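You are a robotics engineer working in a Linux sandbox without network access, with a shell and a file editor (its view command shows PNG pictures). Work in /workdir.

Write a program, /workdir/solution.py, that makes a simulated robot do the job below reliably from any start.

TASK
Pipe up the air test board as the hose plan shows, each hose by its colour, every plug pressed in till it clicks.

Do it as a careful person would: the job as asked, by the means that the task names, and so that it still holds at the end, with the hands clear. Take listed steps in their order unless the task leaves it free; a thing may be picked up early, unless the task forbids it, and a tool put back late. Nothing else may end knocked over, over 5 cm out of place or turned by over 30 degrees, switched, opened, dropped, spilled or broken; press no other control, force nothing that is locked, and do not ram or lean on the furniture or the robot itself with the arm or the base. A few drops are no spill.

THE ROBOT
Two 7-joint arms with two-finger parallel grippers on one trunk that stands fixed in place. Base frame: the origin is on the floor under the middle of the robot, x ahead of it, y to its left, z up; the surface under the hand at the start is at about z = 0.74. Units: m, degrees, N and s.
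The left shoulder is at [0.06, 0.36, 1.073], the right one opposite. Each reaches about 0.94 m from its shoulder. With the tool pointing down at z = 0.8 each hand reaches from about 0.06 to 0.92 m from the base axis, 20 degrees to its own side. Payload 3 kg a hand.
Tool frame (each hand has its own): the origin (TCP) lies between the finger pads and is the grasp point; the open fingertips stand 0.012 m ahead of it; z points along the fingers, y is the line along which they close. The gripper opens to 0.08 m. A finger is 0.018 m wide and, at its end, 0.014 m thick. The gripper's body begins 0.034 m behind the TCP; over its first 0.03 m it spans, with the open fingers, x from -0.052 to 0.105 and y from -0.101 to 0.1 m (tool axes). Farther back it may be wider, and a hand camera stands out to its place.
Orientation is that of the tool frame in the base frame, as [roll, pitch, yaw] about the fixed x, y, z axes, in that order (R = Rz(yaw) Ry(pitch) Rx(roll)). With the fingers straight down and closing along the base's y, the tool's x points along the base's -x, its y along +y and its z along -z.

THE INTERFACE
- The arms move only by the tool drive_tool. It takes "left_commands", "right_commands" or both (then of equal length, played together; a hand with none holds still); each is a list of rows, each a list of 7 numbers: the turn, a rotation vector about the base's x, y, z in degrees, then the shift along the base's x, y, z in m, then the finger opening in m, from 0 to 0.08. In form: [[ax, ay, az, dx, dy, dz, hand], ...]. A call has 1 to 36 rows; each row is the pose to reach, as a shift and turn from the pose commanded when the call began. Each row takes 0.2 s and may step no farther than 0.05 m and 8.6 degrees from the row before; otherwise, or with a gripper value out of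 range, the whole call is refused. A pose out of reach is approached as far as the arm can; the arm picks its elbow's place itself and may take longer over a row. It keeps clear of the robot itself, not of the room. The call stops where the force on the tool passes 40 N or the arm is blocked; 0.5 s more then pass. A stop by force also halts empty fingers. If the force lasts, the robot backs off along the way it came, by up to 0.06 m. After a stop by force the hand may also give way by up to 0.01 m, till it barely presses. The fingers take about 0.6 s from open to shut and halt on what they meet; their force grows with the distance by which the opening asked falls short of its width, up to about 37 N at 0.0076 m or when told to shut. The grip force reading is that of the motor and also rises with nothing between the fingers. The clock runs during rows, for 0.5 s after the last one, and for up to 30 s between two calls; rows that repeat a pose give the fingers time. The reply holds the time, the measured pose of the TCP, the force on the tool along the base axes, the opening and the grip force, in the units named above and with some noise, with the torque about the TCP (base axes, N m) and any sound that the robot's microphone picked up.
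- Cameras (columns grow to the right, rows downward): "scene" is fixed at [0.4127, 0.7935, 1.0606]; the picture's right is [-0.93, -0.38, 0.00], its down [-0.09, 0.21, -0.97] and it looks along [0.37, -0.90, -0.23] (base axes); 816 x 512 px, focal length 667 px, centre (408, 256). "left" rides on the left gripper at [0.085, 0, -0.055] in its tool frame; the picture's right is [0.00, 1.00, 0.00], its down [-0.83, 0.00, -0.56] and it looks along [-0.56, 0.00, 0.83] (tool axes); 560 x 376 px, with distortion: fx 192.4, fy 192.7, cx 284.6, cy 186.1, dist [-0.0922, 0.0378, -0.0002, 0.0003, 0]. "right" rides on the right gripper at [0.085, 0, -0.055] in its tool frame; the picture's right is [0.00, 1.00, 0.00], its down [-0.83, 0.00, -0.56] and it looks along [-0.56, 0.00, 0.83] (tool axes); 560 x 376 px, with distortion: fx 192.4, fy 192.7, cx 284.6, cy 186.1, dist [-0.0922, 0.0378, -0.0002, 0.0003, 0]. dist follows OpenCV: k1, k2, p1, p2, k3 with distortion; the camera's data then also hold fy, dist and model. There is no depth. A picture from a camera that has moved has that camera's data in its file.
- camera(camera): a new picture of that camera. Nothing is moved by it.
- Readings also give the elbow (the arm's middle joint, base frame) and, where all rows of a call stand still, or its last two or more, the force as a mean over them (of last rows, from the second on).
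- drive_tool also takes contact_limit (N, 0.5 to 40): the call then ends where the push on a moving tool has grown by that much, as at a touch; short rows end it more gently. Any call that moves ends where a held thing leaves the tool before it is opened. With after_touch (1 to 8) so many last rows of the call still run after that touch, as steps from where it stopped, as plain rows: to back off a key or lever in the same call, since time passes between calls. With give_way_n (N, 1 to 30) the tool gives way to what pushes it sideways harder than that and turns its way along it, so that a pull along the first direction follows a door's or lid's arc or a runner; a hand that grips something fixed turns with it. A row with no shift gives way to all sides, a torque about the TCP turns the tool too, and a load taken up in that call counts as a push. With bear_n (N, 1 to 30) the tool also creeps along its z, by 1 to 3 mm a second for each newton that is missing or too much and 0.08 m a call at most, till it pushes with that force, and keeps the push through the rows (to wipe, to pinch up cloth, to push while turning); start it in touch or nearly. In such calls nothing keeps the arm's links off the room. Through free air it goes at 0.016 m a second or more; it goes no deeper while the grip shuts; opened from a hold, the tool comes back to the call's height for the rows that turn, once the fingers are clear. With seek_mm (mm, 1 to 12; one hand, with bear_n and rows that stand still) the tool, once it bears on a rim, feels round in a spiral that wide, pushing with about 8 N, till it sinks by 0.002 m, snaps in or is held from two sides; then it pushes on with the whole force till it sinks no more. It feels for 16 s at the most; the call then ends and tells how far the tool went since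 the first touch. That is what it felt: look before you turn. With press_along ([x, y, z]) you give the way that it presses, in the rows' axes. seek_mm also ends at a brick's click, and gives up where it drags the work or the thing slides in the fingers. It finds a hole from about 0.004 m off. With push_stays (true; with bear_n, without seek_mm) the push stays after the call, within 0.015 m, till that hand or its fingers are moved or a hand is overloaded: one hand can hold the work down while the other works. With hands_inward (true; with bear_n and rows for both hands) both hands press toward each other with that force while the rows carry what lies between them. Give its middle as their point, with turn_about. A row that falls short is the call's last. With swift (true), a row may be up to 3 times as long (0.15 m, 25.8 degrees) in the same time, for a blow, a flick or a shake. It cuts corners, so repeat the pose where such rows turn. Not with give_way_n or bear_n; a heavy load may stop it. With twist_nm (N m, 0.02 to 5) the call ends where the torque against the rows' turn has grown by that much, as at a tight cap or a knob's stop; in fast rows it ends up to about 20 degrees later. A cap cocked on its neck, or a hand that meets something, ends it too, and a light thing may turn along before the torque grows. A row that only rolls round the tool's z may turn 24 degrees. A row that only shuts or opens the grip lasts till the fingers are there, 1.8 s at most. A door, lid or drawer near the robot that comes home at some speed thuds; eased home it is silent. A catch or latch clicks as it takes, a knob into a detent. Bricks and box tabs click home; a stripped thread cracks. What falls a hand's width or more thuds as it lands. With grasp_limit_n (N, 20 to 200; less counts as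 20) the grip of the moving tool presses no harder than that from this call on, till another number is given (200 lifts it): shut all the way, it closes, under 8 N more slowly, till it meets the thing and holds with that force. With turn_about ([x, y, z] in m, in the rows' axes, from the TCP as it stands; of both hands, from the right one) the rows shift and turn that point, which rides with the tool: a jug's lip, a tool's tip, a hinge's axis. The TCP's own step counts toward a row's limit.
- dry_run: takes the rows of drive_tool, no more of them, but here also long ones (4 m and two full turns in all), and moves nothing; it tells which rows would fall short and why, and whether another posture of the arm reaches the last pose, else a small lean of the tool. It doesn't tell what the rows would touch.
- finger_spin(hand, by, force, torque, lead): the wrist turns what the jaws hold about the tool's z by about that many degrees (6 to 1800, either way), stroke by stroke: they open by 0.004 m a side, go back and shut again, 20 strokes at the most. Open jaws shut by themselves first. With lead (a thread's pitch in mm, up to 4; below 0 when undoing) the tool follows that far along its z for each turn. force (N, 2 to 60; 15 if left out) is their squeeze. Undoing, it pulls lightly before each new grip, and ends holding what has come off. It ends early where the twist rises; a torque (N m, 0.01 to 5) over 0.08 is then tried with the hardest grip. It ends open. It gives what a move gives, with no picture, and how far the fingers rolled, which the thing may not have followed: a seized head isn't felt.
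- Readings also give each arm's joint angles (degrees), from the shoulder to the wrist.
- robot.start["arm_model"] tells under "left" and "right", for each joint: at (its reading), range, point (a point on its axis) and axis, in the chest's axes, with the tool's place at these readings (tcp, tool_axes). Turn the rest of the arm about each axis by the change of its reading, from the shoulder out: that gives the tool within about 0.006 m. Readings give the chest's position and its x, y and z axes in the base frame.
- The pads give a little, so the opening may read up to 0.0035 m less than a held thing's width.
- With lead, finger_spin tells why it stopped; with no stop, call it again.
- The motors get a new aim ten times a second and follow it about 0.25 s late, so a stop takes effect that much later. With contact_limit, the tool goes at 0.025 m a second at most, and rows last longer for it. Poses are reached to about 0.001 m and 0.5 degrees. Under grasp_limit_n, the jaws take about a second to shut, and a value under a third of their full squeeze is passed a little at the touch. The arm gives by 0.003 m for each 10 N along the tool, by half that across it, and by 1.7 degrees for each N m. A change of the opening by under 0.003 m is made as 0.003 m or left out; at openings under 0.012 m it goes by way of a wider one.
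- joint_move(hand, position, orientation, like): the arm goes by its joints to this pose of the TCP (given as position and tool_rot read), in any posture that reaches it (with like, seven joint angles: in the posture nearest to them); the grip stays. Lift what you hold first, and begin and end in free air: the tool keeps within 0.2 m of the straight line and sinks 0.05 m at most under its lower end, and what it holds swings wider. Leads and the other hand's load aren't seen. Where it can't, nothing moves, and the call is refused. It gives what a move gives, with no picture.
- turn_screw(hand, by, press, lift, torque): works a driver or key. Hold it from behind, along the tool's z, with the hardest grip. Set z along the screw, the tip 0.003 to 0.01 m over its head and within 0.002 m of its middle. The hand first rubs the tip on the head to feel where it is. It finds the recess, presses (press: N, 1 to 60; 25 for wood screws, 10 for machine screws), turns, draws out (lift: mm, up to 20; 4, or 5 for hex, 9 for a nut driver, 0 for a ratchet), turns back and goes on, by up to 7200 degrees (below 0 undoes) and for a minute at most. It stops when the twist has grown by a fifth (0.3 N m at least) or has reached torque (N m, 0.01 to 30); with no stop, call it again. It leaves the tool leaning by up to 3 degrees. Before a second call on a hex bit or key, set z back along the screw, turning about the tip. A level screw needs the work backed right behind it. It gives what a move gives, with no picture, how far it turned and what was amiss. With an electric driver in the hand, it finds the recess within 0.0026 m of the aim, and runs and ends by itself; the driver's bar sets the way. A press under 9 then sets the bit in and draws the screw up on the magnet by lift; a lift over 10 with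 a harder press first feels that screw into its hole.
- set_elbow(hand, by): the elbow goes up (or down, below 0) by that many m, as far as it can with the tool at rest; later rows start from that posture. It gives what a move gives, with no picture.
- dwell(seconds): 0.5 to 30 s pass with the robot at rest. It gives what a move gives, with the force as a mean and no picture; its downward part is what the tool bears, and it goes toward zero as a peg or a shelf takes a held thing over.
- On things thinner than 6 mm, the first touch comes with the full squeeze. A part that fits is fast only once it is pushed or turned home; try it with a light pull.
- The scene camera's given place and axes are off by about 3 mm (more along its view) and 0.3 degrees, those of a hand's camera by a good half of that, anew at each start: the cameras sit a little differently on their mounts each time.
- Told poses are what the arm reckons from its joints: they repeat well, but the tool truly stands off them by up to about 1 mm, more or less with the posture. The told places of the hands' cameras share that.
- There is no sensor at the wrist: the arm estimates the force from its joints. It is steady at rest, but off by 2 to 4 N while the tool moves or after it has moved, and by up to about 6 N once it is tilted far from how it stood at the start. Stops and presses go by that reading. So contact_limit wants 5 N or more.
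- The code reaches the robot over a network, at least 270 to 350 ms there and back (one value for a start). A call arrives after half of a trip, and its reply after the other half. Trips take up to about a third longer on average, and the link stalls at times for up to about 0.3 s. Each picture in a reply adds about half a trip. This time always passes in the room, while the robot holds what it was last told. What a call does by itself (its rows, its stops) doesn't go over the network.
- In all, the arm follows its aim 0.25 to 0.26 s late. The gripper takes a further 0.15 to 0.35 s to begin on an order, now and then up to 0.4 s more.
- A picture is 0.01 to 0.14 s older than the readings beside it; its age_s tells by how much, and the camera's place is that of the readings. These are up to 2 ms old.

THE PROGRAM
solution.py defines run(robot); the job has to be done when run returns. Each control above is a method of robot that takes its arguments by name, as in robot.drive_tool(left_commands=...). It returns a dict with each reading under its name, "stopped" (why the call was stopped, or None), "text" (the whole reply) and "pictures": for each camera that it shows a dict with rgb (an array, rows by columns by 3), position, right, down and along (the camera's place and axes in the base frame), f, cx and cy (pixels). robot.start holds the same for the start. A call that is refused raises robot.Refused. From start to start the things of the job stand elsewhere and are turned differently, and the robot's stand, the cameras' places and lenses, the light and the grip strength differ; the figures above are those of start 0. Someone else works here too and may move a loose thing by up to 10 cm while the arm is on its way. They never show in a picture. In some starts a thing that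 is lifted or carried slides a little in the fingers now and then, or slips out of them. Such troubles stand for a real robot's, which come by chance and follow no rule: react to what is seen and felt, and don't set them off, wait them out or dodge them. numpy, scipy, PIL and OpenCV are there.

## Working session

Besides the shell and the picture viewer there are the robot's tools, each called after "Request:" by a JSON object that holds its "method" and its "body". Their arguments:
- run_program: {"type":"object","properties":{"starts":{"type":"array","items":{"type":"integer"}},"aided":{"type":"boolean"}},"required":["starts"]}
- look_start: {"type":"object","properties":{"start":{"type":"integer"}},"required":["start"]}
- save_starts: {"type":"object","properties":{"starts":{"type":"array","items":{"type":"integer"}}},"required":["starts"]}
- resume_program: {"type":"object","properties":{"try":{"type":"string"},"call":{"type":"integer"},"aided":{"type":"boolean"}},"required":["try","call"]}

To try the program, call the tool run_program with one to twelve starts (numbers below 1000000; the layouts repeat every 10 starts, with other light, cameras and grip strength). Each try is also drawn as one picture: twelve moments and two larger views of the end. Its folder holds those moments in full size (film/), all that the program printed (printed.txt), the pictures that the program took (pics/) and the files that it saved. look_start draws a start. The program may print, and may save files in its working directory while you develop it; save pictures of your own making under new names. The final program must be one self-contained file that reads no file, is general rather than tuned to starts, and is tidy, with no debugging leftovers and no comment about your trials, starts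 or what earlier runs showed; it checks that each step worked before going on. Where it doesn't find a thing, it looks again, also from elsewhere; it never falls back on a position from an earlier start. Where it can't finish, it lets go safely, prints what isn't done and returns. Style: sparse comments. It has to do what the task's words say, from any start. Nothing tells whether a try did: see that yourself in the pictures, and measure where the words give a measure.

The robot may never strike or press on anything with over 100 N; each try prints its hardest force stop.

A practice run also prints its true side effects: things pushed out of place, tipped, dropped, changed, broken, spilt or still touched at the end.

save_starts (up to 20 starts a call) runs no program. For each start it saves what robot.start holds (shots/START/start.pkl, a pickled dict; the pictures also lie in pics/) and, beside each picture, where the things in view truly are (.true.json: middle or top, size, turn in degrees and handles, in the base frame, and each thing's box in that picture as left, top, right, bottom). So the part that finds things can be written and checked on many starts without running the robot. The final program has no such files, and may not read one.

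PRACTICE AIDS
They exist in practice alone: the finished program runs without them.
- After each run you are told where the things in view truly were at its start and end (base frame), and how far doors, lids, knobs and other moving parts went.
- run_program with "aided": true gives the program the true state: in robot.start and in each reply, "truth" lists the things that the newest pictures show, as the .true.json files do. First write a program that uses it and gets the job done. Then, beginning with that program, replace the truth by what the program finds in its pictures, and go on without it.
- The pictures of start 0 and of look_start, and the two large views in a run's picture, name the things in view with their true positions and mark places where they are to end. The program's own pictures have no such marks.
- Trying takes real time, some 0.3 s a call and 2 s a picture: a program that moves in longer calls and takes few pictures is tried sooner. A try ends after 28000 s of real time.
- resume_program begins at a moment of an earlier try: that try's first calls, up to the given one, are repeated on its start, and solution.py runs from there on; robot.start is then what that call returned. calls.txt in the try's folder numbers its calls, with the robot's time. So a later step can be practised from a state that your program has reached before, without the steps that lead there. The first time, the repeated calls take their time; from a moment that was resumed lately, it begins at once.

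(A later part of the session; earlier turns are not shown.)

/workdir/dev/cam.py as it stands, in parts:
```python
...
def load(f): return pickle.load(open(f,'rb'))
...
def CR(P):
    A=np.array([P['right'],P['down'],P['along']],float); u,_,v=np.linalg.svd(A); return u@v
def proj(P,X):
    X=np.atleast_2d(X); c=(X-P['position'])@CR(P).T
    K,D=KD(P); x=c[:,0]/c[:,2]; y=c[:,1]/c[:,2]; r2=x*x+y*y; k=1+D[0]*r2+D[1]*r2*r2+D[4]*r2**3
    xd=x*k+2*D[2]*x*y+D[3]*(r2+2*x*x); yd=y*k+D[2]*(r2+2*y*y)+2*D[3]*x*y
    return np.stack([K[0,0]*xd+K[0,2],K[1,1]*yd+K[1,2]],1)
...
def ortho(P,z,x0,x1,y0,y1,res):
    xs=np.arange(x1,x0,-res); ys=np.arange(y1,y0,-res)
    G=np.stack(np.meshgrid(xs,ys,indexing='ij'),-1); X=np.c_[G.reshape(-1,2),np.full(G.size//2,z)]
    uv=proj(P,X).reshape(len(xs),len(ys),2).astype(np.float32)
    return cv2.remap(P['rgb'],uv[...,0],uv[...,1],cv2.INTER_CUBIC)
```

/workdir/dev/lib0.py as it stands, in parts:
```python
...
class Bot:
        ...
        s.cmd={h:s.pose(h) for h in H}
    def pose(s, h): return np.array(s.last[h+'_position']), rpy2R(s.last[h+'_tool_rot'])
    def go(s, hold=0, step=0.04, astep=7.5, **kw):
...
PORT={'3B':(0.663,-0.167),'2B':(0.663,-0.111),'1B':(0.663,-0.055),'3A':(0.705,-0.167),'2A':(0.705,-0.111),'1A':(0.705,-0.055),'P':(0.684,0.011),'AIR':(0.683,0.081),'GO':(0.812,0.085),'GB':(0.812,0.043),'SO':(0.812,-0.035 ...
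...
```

View /workdir/v/a.png

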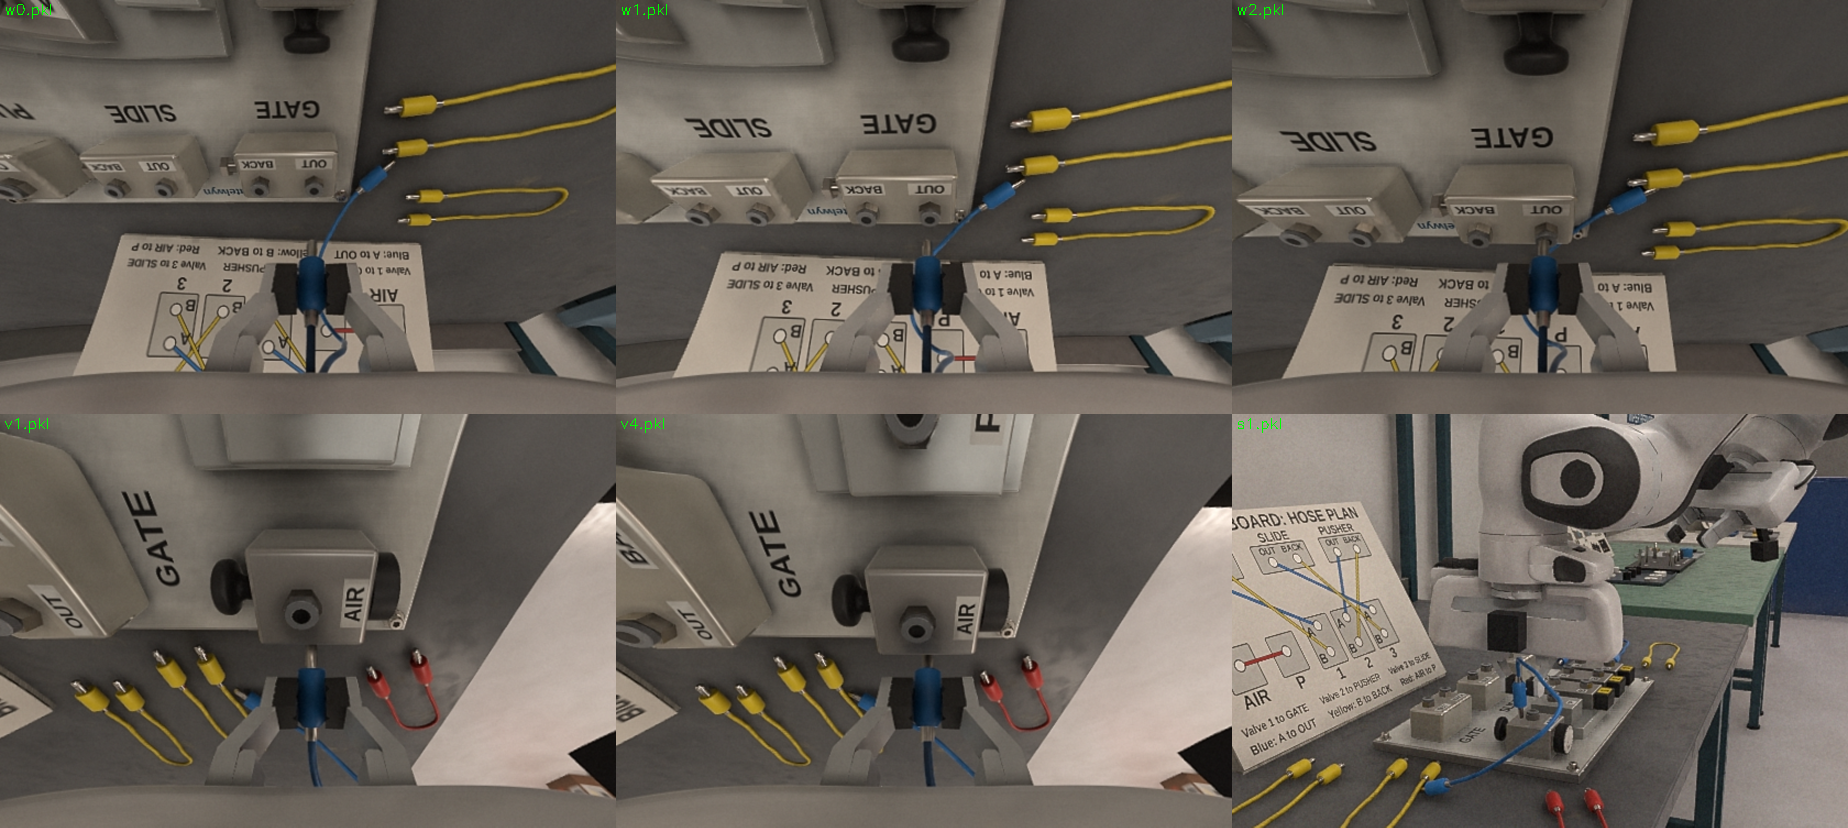

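```bash
cd /workdir; cat > dev/t5.py <<'EOF'
import sys; sys.path.insert(0,'dev')
from cam import *
from lib0 import PORT
from scipy.optimize import least_squares
from scipy.spatial.transform import Rotation as Rot
np.set_printoptions(precision=2,suppress=True,linewidth=160)
def patch(P,c,r,res):
    s=np.arange(-r,r+1e-9,res); X=c+np.stack([*np.meshgrid(s,s,indexing='ij'),np.zeros((len(s),len(s)))],-1)
    uv=proj(P,X.reshape(-1,3)).reshape(len(s),len(s),2).astype(np.float32)
    return cv2.remap(P['rgb'],uv[...,0],uv[...,1],cv2.INTER_CUBIC)
def tmpl(res):
    s=np.arange(-0.0055,0.0055+1e-9,res); r=np.hypot(*np.meshgrid(s,s))
    return np.clip((r-0.0031)/0.0008+0.5,0,1).astype(np.float32),(r<=0.0056).astype(np.float32)
def hole(P,c,r=0.006):
    res=0.00025; T,M=tmpl(res); g=patch(P,c,r+0.0055,res).astype(np.float32).mean(2)
    s=cv2.matchTemplate(g,T,cv2.TM_CCOEFF_NORMED,mask=M); s=np.nan_to_num(s,posinf=0,neginf=0); i,j=np.unravel_index(s.argmax(),s.shape)
    if min(i,j)==0 or max(i,j)==len(s)-1: return None,0
    di=(s[i-1,j]-s[i+1,j])/2/(s[i-1,j]-2*s[i,j]+s[i+1,j]); dj=(s[i,j-1]-s[i,j+1])/2/(s[i,j-1]-2*s[i,j]+s[i,j+1])
    return c+np.array([(i+di)*res-r,(j+dj)*res-r,0]),s[i,j]
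files=[f'runs/003_start0/a{k}.pkl' for k in (0,1,2,3,4,5,6,8)]+['runs/008_start0/w0.pkl','runs/008_start0/w1.pkl','runs/007_start0/v1.pkl','runs/005_start0/p1.pkl','runs/005_start0/p4.pkl','runs/006_start0/l1.pkl','runs/006_start0/l2.pkl']
Ps=[load(f)['pic'] for f in files]; names=list(PORT); obs=[]; tiles=[]
for k,P in enumerate(Ps):
    row=[]
    for i,n in enumerate(names):
        c=np.array([*PORT[n],0.798]); uv=proj(P,c)[0]; t=np.zeros((81,81,3),np.uint8)
        if (c-P['position'])@P['along']>0.02 and 5<uv[0]<555 and 5<uv[1]<330:
            q,s=hole(P,c)
            if s>0.85: obs.append((k,i,proj(P,q)[0])); t=patch(P,q,0.01,0.00025)
            else: t=patch(P,c,0.01,0.00025)//2
            cv2.putText(t,f'{s:.2f}',(0,10),0,0.35,(0,255,0))
        row.append(t)
    tiles.append(np.hstack(row))
cv2.imwrite('v/a.png',np.vstack(tiles)[...,::-1])
X0=np.array([PORT[n] for n in names])
def res(x):
    X=np.c_[x[:28].reshape(14,2),np.full(14,0.798)]; out=[]
    for k,i,uv in obs:
        P=dict(Ps[k]); A=CR(P); e=x[34+6*k:40+6*k]
        P['position']=P['position']+A.T@x[28:31]+e[:3]; A=Rot.from_rotvec(x[31:34]).as_matrix()@A@Rot.from_rotvec(e[3:]).as_matrix()
        P['right'],P['down'],P['along']=A
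        out.append((proj(P,X[i])[0]-uv)/0.15)
    e=x[34:].reshape(-1,6)
    return np.r_[np.ravel(out),x[28:31]/0.002,x[31:34]/0.003,e[:,:3].ravel()/0.0005,e[:,3:].ravel()/0.001]
r=least_squares(res,np.r_[X0.ravel(),np.zeros(6+6*len(Ps))],loss='soft_l1',x_scale=0.001)
X=r.x[:28].reshape(14,2); a=np.polyfit(X[8:,1],X[8:,0],1)[0]; print('yaw',np.degrees(a))
Y=(X-X[2])@np.array([[np.cos(a),np.sin(a)],[-np.sin(a),np.cos(a)]])
for n,x,y in zip(names,X,Y): print(n,x*1000,y*1000)
print(r.x[28:31]*1000,np.degrees(r.x[31:34]),len(obs),np.median(abs(r.fun[:2*len(obs)]))*0.15); print(r.x[34:].reshape(-1,6)*1000)
EOF
python3 dev/t5.py
```

```text
yaw 0.011780586210206018
3B [ 663.51 -166.4 ] [   0.04 -112.11]
2B [ 663.48 -110.34] [  0.   -56.05]
1B [663.49 -54.29] [0. 0.]
3A [ 705.46 -166.44] [  41.99 -112.14]
2A [ 705.49 -110.4 ] [ 42.01 -56.1 ]
1A [705.57 -54.35] [42.08 -0.06]
P [683.52  11.76] [20.02 66.05]
AIR [683.52  81.9 ] [ 20.  136.2]
GO [811.7   85.83] [148.18 140.15]
GB [811.72  43.72] [148.21  98.05]
SO [811.71 -34.42] [148.21  19.9 ]
SB [811.67 -76.49] [148.19 -22.17]
PO [ 811.59 -154.74] [ 148.12 -100.42]
PB [ 811.71 -196.62] [ 148.25 -142.3 ]
[1.09 0.52 0.53] [-0.06 -0.01 -0.11] 101 0.02601944265200018
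[[ 0.02  0.06  0.07  0.01  0.03  0.04]
 [ 0.04  0.02  0.   -0.2   0.06  0.12]
 [ 0.14  0.25 -0.11 -0.24 -0.11 -0.07]
 [ 0.16  0.09 -0.28 -0.04 -0.07 -0.04]
 [ 0.07 -0.13 -0.26  0.17 -0.01  0.02]
 [-0.05 -0.24  0.02  0.3   0.04  0.09]
 [-0.17  0.03  0.01 -0.16 -0.23 -1.17]
 [ 0.01  0.06  0.17 -0.46  0.09  0.31]
 [-0.05 -0.1   0.2   0.2   0.05 -0.02]
 [-0.09 -0.14 -0.01  0.05 -0.04  0.09]
 [-0.19 -0.14 -0.1   0.05 -0.05 -0.03]
 [-0.04  0.05 -0.06 -0.04 -0.01  0.02]
 [ 0.11  0.04  0.05  0.01  0.43  0.28]
 [-0.05  0.33  0.03  0.04  0.29  0.39]
 [ 0.08 -0.14 -0.11  0.18 -0.02 -0.31]]
```

View /workdir/v/a.png

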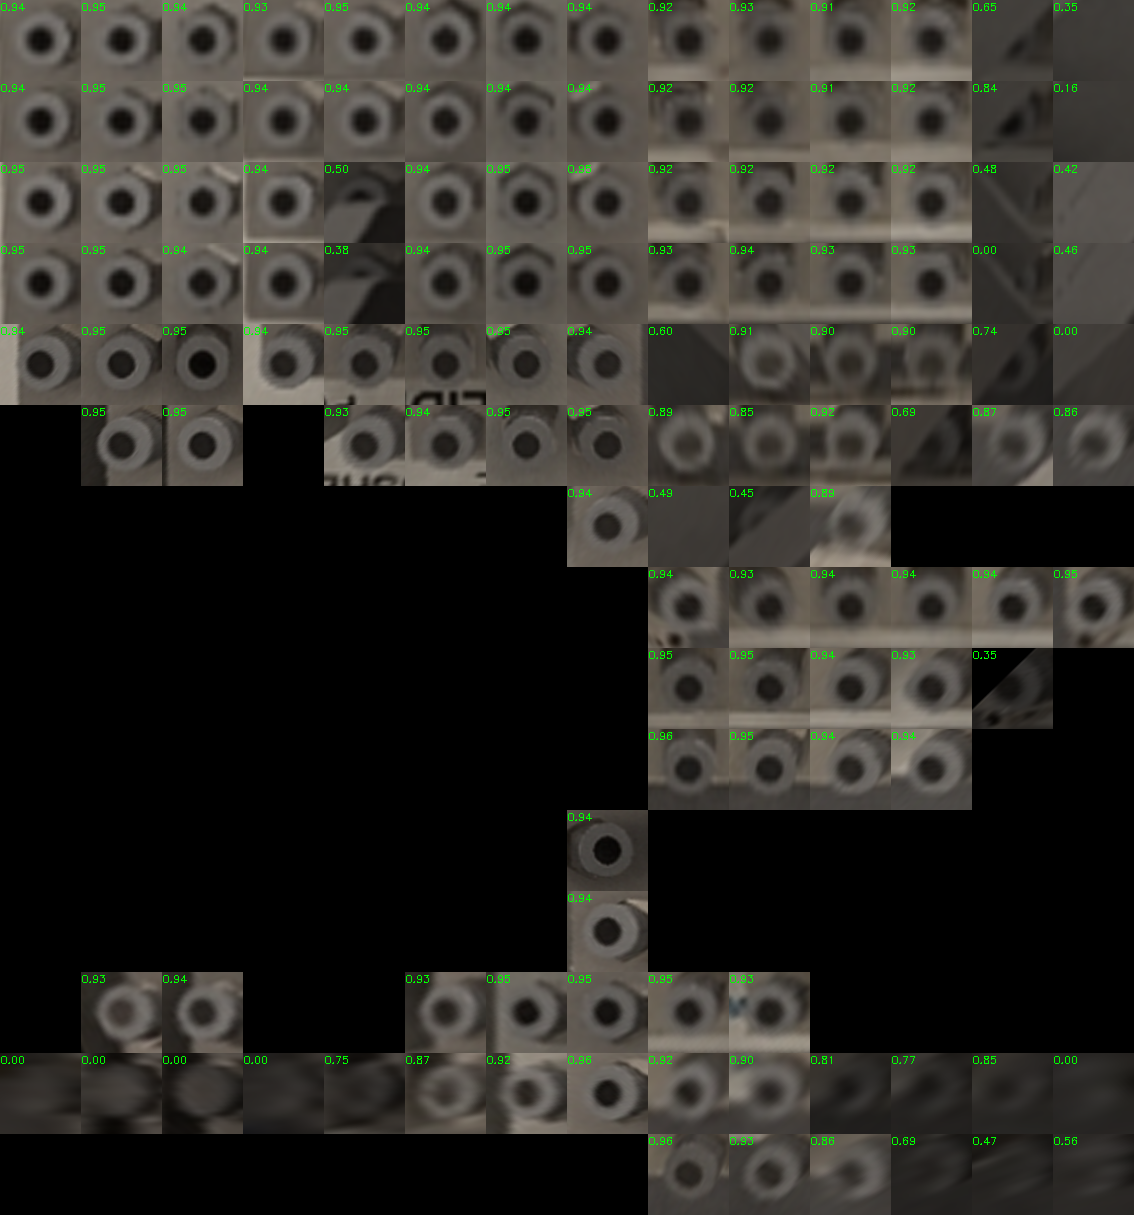

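```bash
cd /workdir; cat > dev/t6.py <<'EOF'
import sys,time; sys.path.insert(0,'dev')
from cam import *
M={'3B':(0,-112),'2B':(0,-56),'1B':(0,0),'3A':(42,-112),'2A':(42,-56),'1A':(42,0),'P':(20,66),'AIR':(20,136),'GO':(148,140),'GB':(148,98),'SO':(148,20),'SB':(148,-22),'PO':(148,-100),'PB':(148,-142)}
X=np.array(list(M.values()))
def resp(P):
    xs=np.arange(0.45,1.0,0.001); ys=np.arange(-0.45,0.45,0.001)
    G=np.stack(np.meshgrid(xs,ys,indexing='ij'),-1); W=np.c_[G.reshape(-1,2),np.full(G.size//2,0.798)]
    uv=proj(P,W).reshape(len(xs),len(ys),2).astype(np.float32)
    g=np.log(cv2.remap(P['rgb'].max(2).astype(np.float32),uv[...,0],uv[...,1],cv2.INTER_CUBIC).clip(0)+20)
    c=cv2.GaussianBlur(g,(0,0),1.0)
    ring=np.min([np.roll(c,(int(round(5*np.cos(a))),int(round(5*np.sin(a)))),(0,1)) for a in np.arange(12)*np.pi/6],0)
    return np.clip(ring-c,0,0.3)
tiles=[]
for i in range(10):
    st=pickle.load(open(f'shots/{i}/start.pkl','rb')); t=time.time()
    r=np.max([cv2.dilate(resp(st['pictures'][c]),np.ones((5,5))) for c in ('left','right','scene')],0)
    best=(0,)
    for a in np.arange(-30,30,1.0):
        c,s=np.cos(np.radians(a)),np.sin(np.radians(a)); Y=np.round(X@np.array([[c,s],[-s,c]])).astype(int)
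        S=sum(r[100+u:320+u,220+v:680+v] for u,v in Y); k=np.unravel_index(S.argmax(),S.shape)
        if S[k]>best[0]: best=(round(float(S[k]),2),a,0.55+k[0]/1000,-0.23+k[1]/1000)
    print(i,best,round(time.time()-t,1))
    tiles.append(cv2.resize(ortho(st['pictures']['scene'],0.745,0.45,1.1,-0.65,0.65,0.002),(650,325)))
cv2.imwrite('v/a.png',np.vstack([np.hstack(tiles[k:k+2]) for k in range(0,10,2)])[...,::-1])
EOF
python3 dev/t6.py
```

```text
0 (4.2, np.float64(-1.0), np.float64(0.663), np.float64(-0.05500000000000002)) 0.2
1 (3.7, np.float64(0.0), np.float64(0.662), np.float64(-0.058000000000000024)) 0.2
2 (4.2, np.float64(-1.0), np.float64(0.665), np.float64(-0.04100000000000001)) 0.1
3 (4.2, np.float64(-1.0), np.float64(0.661), np.float64(-0.058000000000000024)) 0.1
4 (4.2, np.float64(-1.0), np.float64(0.664), np.float64(-0.0050000000000000044)) 0.2
5 (4.19, np.float64(0.0), np.float64(0.667), np.float64(-0.05700000000000002)) 0.1
6 (4.2, np.float64(-1.0), np.float64(0.66), np.float64(-0.0030000000000000027)) 0.1
7 (4.18, np.float64(0.0), np.float64(0.669), np.float64(0.031)) 0.1
8 (4.2, np.float64(-1.0), np.float64(0.662), np.float64(-0.10800000000000001)) 0.1
9 (4.2, np.float64(-1.0), np.float64(0.656), np.float64(-0.063)) 0.1
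```

View /workdir/v/a.png

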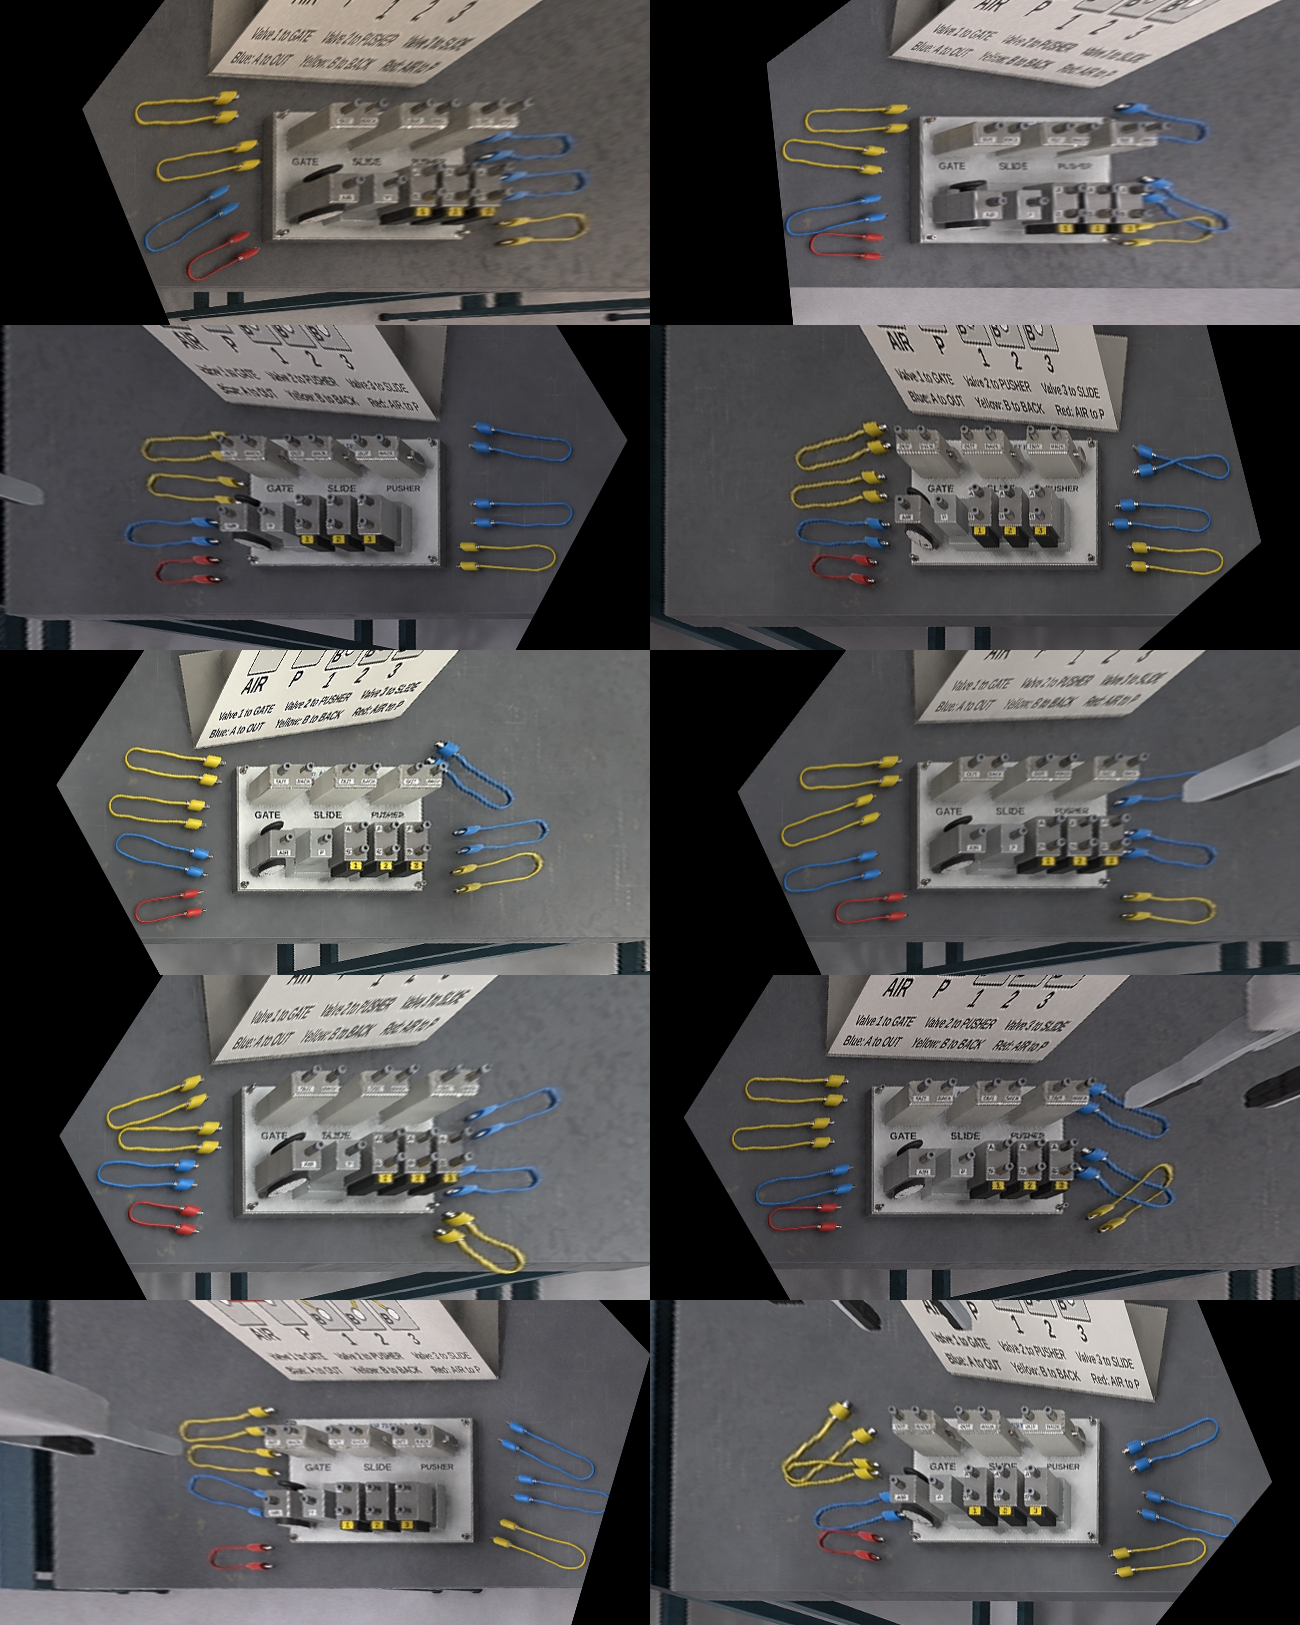

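```bash
cd /workdir; ls; ls dev runs; cat dev/lib0.py; cat dev/cam.py; cat dev/kin.py
```

```text
dev
pics
runs
shots
solution.py
start0
v
dev:
cam.py
kin.py
lib0.py
m1.py
m2.py
m3.py
m4.py
m5.py
m6.py
show.py
t1.py
t2.py
t3.py
t4.py
t5.py
t6.py

runs:
002_start9
003_start0
004_start0
005_start0
006_start0
007_start0
008_start0
import numpy as np, cv2, pickle, time
from scipy.spatial.transform import Rotation as Rot

Z=np.array([0,0,1.])
def rpy2R(r): return Rot.from_euler('xyz', r, degrees=True).as_matrix()
def R2rpy(R): return Rot.from_matrix(R).as_euler('xyz', degrees=True)
def rv(axis, deg): return Rot.from_rotvec(np.radians(deg)*np.array(axis,float)/np.linalg.norm(axis)).as_matrix()
DOWN = np.diag([-1.,1.,-1.])
def toolR(z, x):
    z=np.array(z,float); z/=np.linalg.norm(z); x=np.array(x,float); x=x-z*(x@z); x/=np.linalg.norm(x)
    return np.stack([x,np.cross(z,x),z],1)
def faceR(yaw,al):
    return rv(Z,yaw)@rv([0,1,0],-al)@DOWN
H=('left','right')
class Bot:
    def __init__(s, robot):
        s.r = robot; s.last = robot.start
        s.grip = {h: (0.0 if robot.start[h+'_grip_force']>10 else min(0.08,robot.start[h+'_grip_width'])) for h in H}
        s.cmd={h:s.pose(h) for h in H}
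    def pose(s, h): return np.array(s.last[h+'_position']), rpy2R(s.last[h+'_tool_rot'])
    def go(s, hold=0, step=0.04, astep=7.5, **kw):
        T={h:kw.pop(h) for h in H if h in kw}
        D={}
        for h,t in T.items():
            p,R,g=(list(t)+[None]*3)[:3]
            p0,R0=s.cmd[h]
            p=p0 if p is None else np.array(p,float); R=R0 if R is None else R
            if g is not None: s.grip[h]=g
            D[h]=(p-p0,Rot.from_matrix(R@R0.T).as_rotvec(degrees=True)); T[h]=(p,R)
        n=max(1,max(int(np.ceil(max(np.linalg.norm(d)/step,np.linalg.norm(w)/astep))) for d,w in D.values()))
        rows={h+'_commands':[[*map(float,w*k/n),*map(float,d*k/n),float(s.grip[h])] for k in list(range(1,n+1))+[n]*hold] for h,(d,w) in D.items()}
        t=time.time()
        s.last=s.r.drive_tool(**rows,**kw)
        for h,(p,R) in T.items():
            q,Q=s.pose(h); a=np.degrees(Rot.from_matrix(Q@R.T).magnitude())
            s.cmd[h]=(p,R) if not s.last['stopped'] and np.linalg.norm(q-p)<0.008 and a<3 and 'bear_n' not in kw else (q,Q)
            print('go',h,q,'err',np.round((q-p)*1000,1),round(a,1),'F',s.last[h+'_contact_force'],'g',s.last[h+'_grip_width'],s.last[h+'_grip_force'],'t',s.last['time_s'],round(time.time()-t,1))
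        known=('time_s','left_','right_','chest','truth','stopped in')
        ex=[l for l in s.last['text'].split('\n') if not l.startswith(known) and 'joints allow' not in l]
        if s.last['stopped'] or ex: print('    ',s.last['stopped'],ex)
        return s.last
    def move(s,h,p=None,R=None,g=None,**kw): return s.go(**{h:(p,R,g)},**kw)
    def pic(s, c, name=None):
        r = s.r.camera(camera=c)
        P = r['pictures'][c]; s.truth=r.get('truth')
        if name: pickle.dump({'pic':P,'read':{k:v for k,v in s.last.items() if k!='pictures'}, 'truth':r.get('truth')}, open(name+'.pkl','wb'))
        return P
    def things(s):
        t=s.truth
        return t['things'] if isinstance(t,dict) else t
    def near(s,p,name='plug'):
        return min((t for t in s.things() if name in t['name']),key=lambda t:np.linalg.norm(np.array(t['centre'])-p))
PORT={'3B':(0.663,-0.167),'2B':(0.663,-0.111),'1B':(0.663,-0.055),'3A':(0.705,-0.167),'2A':(0.705,-0.111),'1A':(0.705,-0.055),'P':(0.684,0.011),'AIR':(0.683,0.081),'GO':(0.812,0.085),'GB':(0.812,0.043),'SO':(0.812,-0.035),'SB':(0.812,-0.077),'PO':(0.812,-0.155),'PB':(0.812,-0.197)}
def inhand(b,h,cam=None,name=None):
    b.pic(cam or h,name); q,Q=b.pose(h); t=b.near(q); c=np.array(t['centre'])
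    ends=[np.array(e) for u in b.things() if 'air hose' in u['name'] for e in u['corners']]
    e=min(ends,key=lambda e:np.linalg.norm(e-c)); d=(c-e); L=np.linalg.norm(d); d=Q.T@d/L
    print('   inhand centre',np.round(Q.T@(c-q)*1000,1),'alpha',round(np.degrees(np.arctan2(d[0],d[2])),1),'dy',round(d[1],2),round(L,4),'tilt',t['tilt'],'c',t['centre'])
    return Q.T@(c-q),t
import numpy as np, cv2, pickle
def load(f): return pickle.load(open(f,'rb'))
def KD(P):
    K=np.array([[P['f'],0,P['cx']],[0,P.get('fy',P['f']),P['cy']],[0,0,1.]])
    return K, np.array(P.get('dist',np.zeros(5)),float)
def CR(P):
    A=np.array([P['right'],P['down'],P['along']],float); u,_,v=np.linalg.svd(A); return u@v
def proj(P,X):
    X=np.atleast_2d(X); c=(X-P['position'])@CR(P).T
    K,D=KD(P); x=c[:,0]/c[:,2]; y=c[:,1]/c[:,2]; r2=x*x+y*y; k=1+D[0]*r2+D[1]*r2*r2+D[4]*r2**3
    xd=x*k+2*D[2]*x*y+D[3]*(r2+2*x*x); yd=y*k+D[2]*(r2+2*y*y)+2*D[3]*x*y
    return np.stack([K[0,0]*xd+K[0,2],K[1,1]*yd+K[1,2]],1)
def rays(P,uv):
    K,D=KD(P); n=cv2.undistortPointsIter(np.array(uv,float).reshape(-1,1,2),K,D,None,None,(3,50,1e-9)).reshape(-1,2)
    d=np.c_[n,np.ones(len(n))]@CR(P); return d/np.linalg.norm(d,axis=1)[:,None]
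def onz(P,uv,z):
    d=rays(P,uv); return P['position']+d*((z-P['position'][2])/d[:,2])[:,None]
def tri(obs):
    A=np.zeros((3,3));b=np.zeros(3)
    for P,uv in obs:
        d=rays(P,[uv])[0]; M=np.eye(3)-np.outer(d,d); A+=M; b+=M@P['position']
    return np.linalg.solve(A,b)
def ortho(P,z,x0,x1,y0,y1,res):
    xs=np.arange(x1,x0,-res); ys=np.arange(y1,y0,-res)
    G=np.stack(np.meshgrid(xs,ys,indexing='ij'),-1); X=np.c_[G.reshape(-1,2),np.full(G.size//2,z)]
    uv=proj(P,X).reshape(len(xs),len(ys),2).astype(np.float32)
    return cv2.remap(P['rgb'],uv[...,0],uv[...,1],cv2.INTER_CUBIC)
import numpy as np, pickle
from scipy.spatial.transform import Rotation as Rot
def rodr(a,t):
    K=np.array([[0,-a[2],a[1]],[a[2],0,-a[0]],[-a[1],a[0],0]]); return np.eye(3)+np.sin(t)*K+(1-np.cos(t))*K@K
def logR(R):
    v=np.array([R[2,1]-R[1,2],R[0,2]-R[2,0],R[1,0]-R[0,1]])/2; s=np.linalg.norm(v); c=(np.trace(R)-1)/2
    return v*(np.arctan2(s,c)/s) if s>1e-9 else v
class Arm:
    def __init__(s,start,h):
        m=start['arm_model'][h]; s.at=np.radians(m['at']); s.lim=np.radians(m['range']); c=np.array(start['chest position'])
        s.pt=np.array(m['point'])+c; s.ax=np.array(m['axis']); s.ax/=np.linalg.norm(s.ax,axis=1)[:,None]
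        s.tcp=np.array(m['tcp'])+c; u,_,v=np.linalg.svd(np.array(m['tool_axes']).T); s.R=u@v
    def fk(s,q):
        R=np.eye(3); t=np.zeros(3); P=[];A=[]
        for i in range(7):
            P.append(R@s.pt[i]+t); A.append(R@s.ax[i])
            Q=rodr(s.ax[i],q[i]-s.at[i]); t=t+R@(s.pt[i]-Q@s.pt[i]); R=R@Q
        p=R@s.tcp+t; P=np.array(P);A=np.array(A)
        return p,R@s.R,np.vstack([np.cross(A,p-P).T,A.T]),P,A
    def step(s,q,p,R,W=None,lam=1e-3,null=None):
        a,B,J,_,_=s.fk(q); e=np.r_[p-a,logR(R@B.T)]
        W=np.ones(7) if W is None else W
        Ji=(J*W).T@np.linalg.inv((J*W)@J.T+lam**2*np.eye(6)); dq=Ji@e
        if null is not None: dq+=(np.eye(7)-Ji@J)@null
        return dq,e
    def track(s,q,p,R,n=40,gain=0,q0=None,W=None):
        a,B,_,_,_=s.fk(q); w=logR(R@B.T); Q=[]
        for k in range(1,n+1):
            pk=a+(p-a)*k/n; Rk=Rot.from_rotvec(w*k/n).as_matrix()@B
            for it in range(3):
                dq,e=s.step(q,pk,Rk,W,null=None if not gain or it else gain*(q0-q)); q=q+dq
            Q.append(q)
        return np.array(Q)
```

```bash
cd /workdir; cat dev/t5.py; cat dev/t6.py; cat dev/show.py; ls shots/0 shots/0/pics
```

```text
import sys; sys.path.insert(0,'dev')
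from cam import *
from lib0 import PORT
from scipy.optimize import least_squares
from scipy.spatial.transform import Rotation as Rot
np.set_printoptions(precision=2,suppress=True,linewidth=160)
def patch(P,c,r,res):
    s=np.arange(-r,r+1e-9,res); X=c+np.stack([*np.meshgrid(s,s,indexing='ij'),np.zeros((len(s),len(s)))],-1)
    uv=proj(P,X.reshape(-1,3)).reshape(len(s),len(s),2).astype(np.float32)
    return cv2.remap(P['rgb'],uv[...,0],uv[...,1],cv2.INTER_CUBIC)
def tmpl(res):
    s=np.arange(-0.0055,0.0055+1e-9,res); r=np.hypot(*np.meshgrid(s,s))
    return np.clip((r-0.0031)/0.0008+0.5,0,1).astype(np.float32),(r<=0.0056).astype(np.float32)
def hole(P,c,r=0.006):
    res=0.00025; T,M=tmpl(res); g=patch(P,c,r+0.0055,res).astype(np.float32).mean(2)
    s=cv2.matchTemplate(g,T,cv2.TM_CCOEFF_NORMED,mask=M); s=np.nan_to_num(s,posinf=0,neginf=0); i,j=np.unravel_index(s.argmax(),s.shape)
    if min(i,j)==0 or max(i,j)==len(s)-1: return None,0
    di=(s[i-1,j]-s[i+1,j])/2/(s[i-1,j]-2*s[i,j]+s[i+1,j]); dj=(s[i,j-1]-s[i,j+1])/2/(s[i,j-1]-2*s[i,j]+s[i,j+1])
    return c+np.array([(i+di)*res-r,(j+dj)*res-r,0]),s[i,j]
files=[f'runs/003_start0/a{k}.pkl' for k in (0,1,2,3,4,5,6,8)]+['runs/008_start0/w0.pkl','runs/008_start0/w1.pkl','runs/007_start0/v1.pkl','runs/005_start0/p1.pkl','runs/005_start0/p4.pkl','runs/006_start0/l1.pkl','runs/006_start0/l2.pkl']
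Ps=[load(f)['pic'] for f in files]; names=list(PORT); obs=[]; tiles=[]
for k,P in enumerate(Ps):
    row=[]
    for i,n in enumerate(names):
        c=np.array([*PORT[n],0.798]); uv=proj(P,c)[0]; t=np.zeros((81,81,3),np.uint8)
        if (c-P['position'])@P['along']>0.02 and 5<uv[0]<555 and 5<uv[1]<330:
            q,s=hole(P,c)
            if s>0.85: obs.append((k,i,proj(P,q)[0])); t=patch(P,q,0.01,0.00025)
            else: t=patch(P,c,0.01,0.00025)//2
            cv2.putText(t,f'{s:.2f}',(0,10),0,0.35,(0,255,0))
        row.append(t)
    tiles.append(np.hstack(row))
cv2.imwrite('v/a.png',np.vstack(tiles)[...,::-1])
X0=np.array([PORT[n] for n in names])
def res(x):
    X=np.c_[x[:28].reshape(14,2),np.full(14,0.798)]; out=[]
    for k,i,uv in obs:
        P=dict(Ps[k]); A=CR(P); e=x[34+6*k:40+6*k]
        P['position']=P['position']+A.T@x[28:31]+e[:3]; A=Rot.from_rotvec(x[31:34]).as_matrix()@A@Rot.from_rotvec(e[3:]).as_matrix()
        P['right'],P['down'],P['along']=A
        out.append((proj(P,X[i])[0]-uv)/0.15)
    e=x[34:].reshape(-1,6)
    return np.r_[np.ravel(out),x[28:31]/0.002,x[31:34]/0.003,e[:,:3].ravel()/0.0005,e[:,3:].ravel()/0.001]
r=least_squares(res,np.r_[X0.ravel(),np.zeros(6+6*len(Ps))],loss='soft_l1',x_scale=0.001)
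X=r.x[:28].reshape(14,2); a=np.polyfit(X[8:,1],X[8:,0],1)[0]; print('yaw',np.degrees(a))
Y=(X-X[2])@np.array([[np.cos(a),np.sin(a)],[-np.sin(a),np.cos(a)]])
for n,x,y in zip(names,X,Y): print(n,x*1000,y*1000)
print(r.x[28:31]*1000,np.degrees(r.x[31:34]),len(obs),np.median(abs(r.fun[:2*len(obs)]))*0.15); print(r.x[34:].reshape(-1,6)*1000)
import sys,time; sys.path.insert(0,'dev')
from cam import *
M={'3B':(0,-112),'2B':(0,-56),'1B':(0,0),'3A':(42,-112),'2A':(42,-56),'1A':(42,0),'P':(20,66),'AIR':(20,136),'GO':(148,140),'GB':(148,98),'SO':(148,20),'SB':(148,-22),'PO':(148,-100),'PB':(148,-142)}
X=np.array(list(M.values()))
def resp(P):
    xs=np.arange(0.45,1.0,0.001); ys=np.arange(-0.45,0.45,0.001)
    G=np.stack(np.meshgrid(xs,ys,indexing='ij'),-1); W=np.c_[G.reshape(-1,2),np.full(G.size//2,0.798)]
    uv=proj(P,W).reshape(len(xs),len(ys),2).astype(np.float32)
    g=np.log(cv2.remap(P['rgb'].max(2).astype(np.float32),uv[...,0],uv[...,1],cv2.INTER_CUBIC).clip(0)+20)
    c=cv2.GaussianBlur(g,(0,0),1.0)
    ring=np.min([np.roll(c,(int(round(5*np.cos(a))),int(round(5*np.sin(a)))),(0,1)) for a in np.arange(12)*np.pi/6],0)
    return np.clip(ring-c,0,0.3)
tiles=[]
for i in range(10):
    st=pickle.load(open(f'shots/{i}/start.pkl','rb')); t=time.time()
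    r=np.max([cv2.dilate(resp(st['pictures'][c]),np.ones((5,5))) for c in ('left','right','scene')],0)
    best=(0,)
    for a in np.arange(-30,30,1.0):
        c,s=np.cos(np.radians(a)),np.sin(np.radians(a)); Y=np.round(X@np.array([[c,s],[-s,c]])).astype(int)
        S=sum(r[100+u:320+u,220+v:680+v] for u,v in Y); k=np.unravel_index(S.argmax(),S.shape)
        if S[k]>best[0]: best=(round(float(S[k]),2),a,0.55+k[0]/1000,-0.23+k[1]/1000)
    print(i,best,round(time.time()-t,1))
    tiles.append(cv2.resize(ortho(st['pictures']['scene'],0.745,0.45,1.1,-0.65,0.65,0.002),(650,325)))
cv2.imwrite('v/a.png',np.vstack([np.hstack(tiles[k:k+2]) for k in range(0,10,2)])[...,::-1])
import sys,cv2,pickle,numpy as np
# usage: show.py out cols scale files...
out,cols,sc=sys.argv[1],int(sys.argv[2]),float(sys.argv[3])
ims=[]
for f in sys.argv[4:]:
    crop=None
    if '@' in f: f,c=f.split('@'); crop=list(map(int,c.split(',')))
    im=cv2.cvtColor(pickle.load(open(f,'rb'))['pic']['rgb'],cv2.COLOR_RGB2BGR) if f.endswith('.pkl') else cv2.imread(f)
    if crop: im=im[crop[1]:crop[3],crop[0]:crop[2]]
    im=cv2.resize(im,None,fx=sc,fy=sc,interpolation=cv2.INTER_CUBIC if sc>=1 else cv2.INTER_AREA)
    cv2.putText(im,f.split('/')[-1],(4,14),0,0.5,(0,255,0),1)
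    ims.append(im)
H=max(i.shape[0] for i in ims);W=max(i.shape[1] for i in ims)
rows=(len(ims)+cols-1)//cols
o=np.zeros((H*rows,W*cols,3),np.uint8)
for k,i in enumerate(ims): o[k//cols*H:k//cols*H+i.shape[0],k%cols*W:k%cols*W+i.shape[1]]=i
cv2.imwrite(out,o)
shots/0:
pics
start.pkl

shots/0/pics:
000_left.json
000_left.png
000_left.true.json
000_right.json
000_right.png
000_right.true.json
000_scene.json
000_scene.png
000_scene.true.json
```

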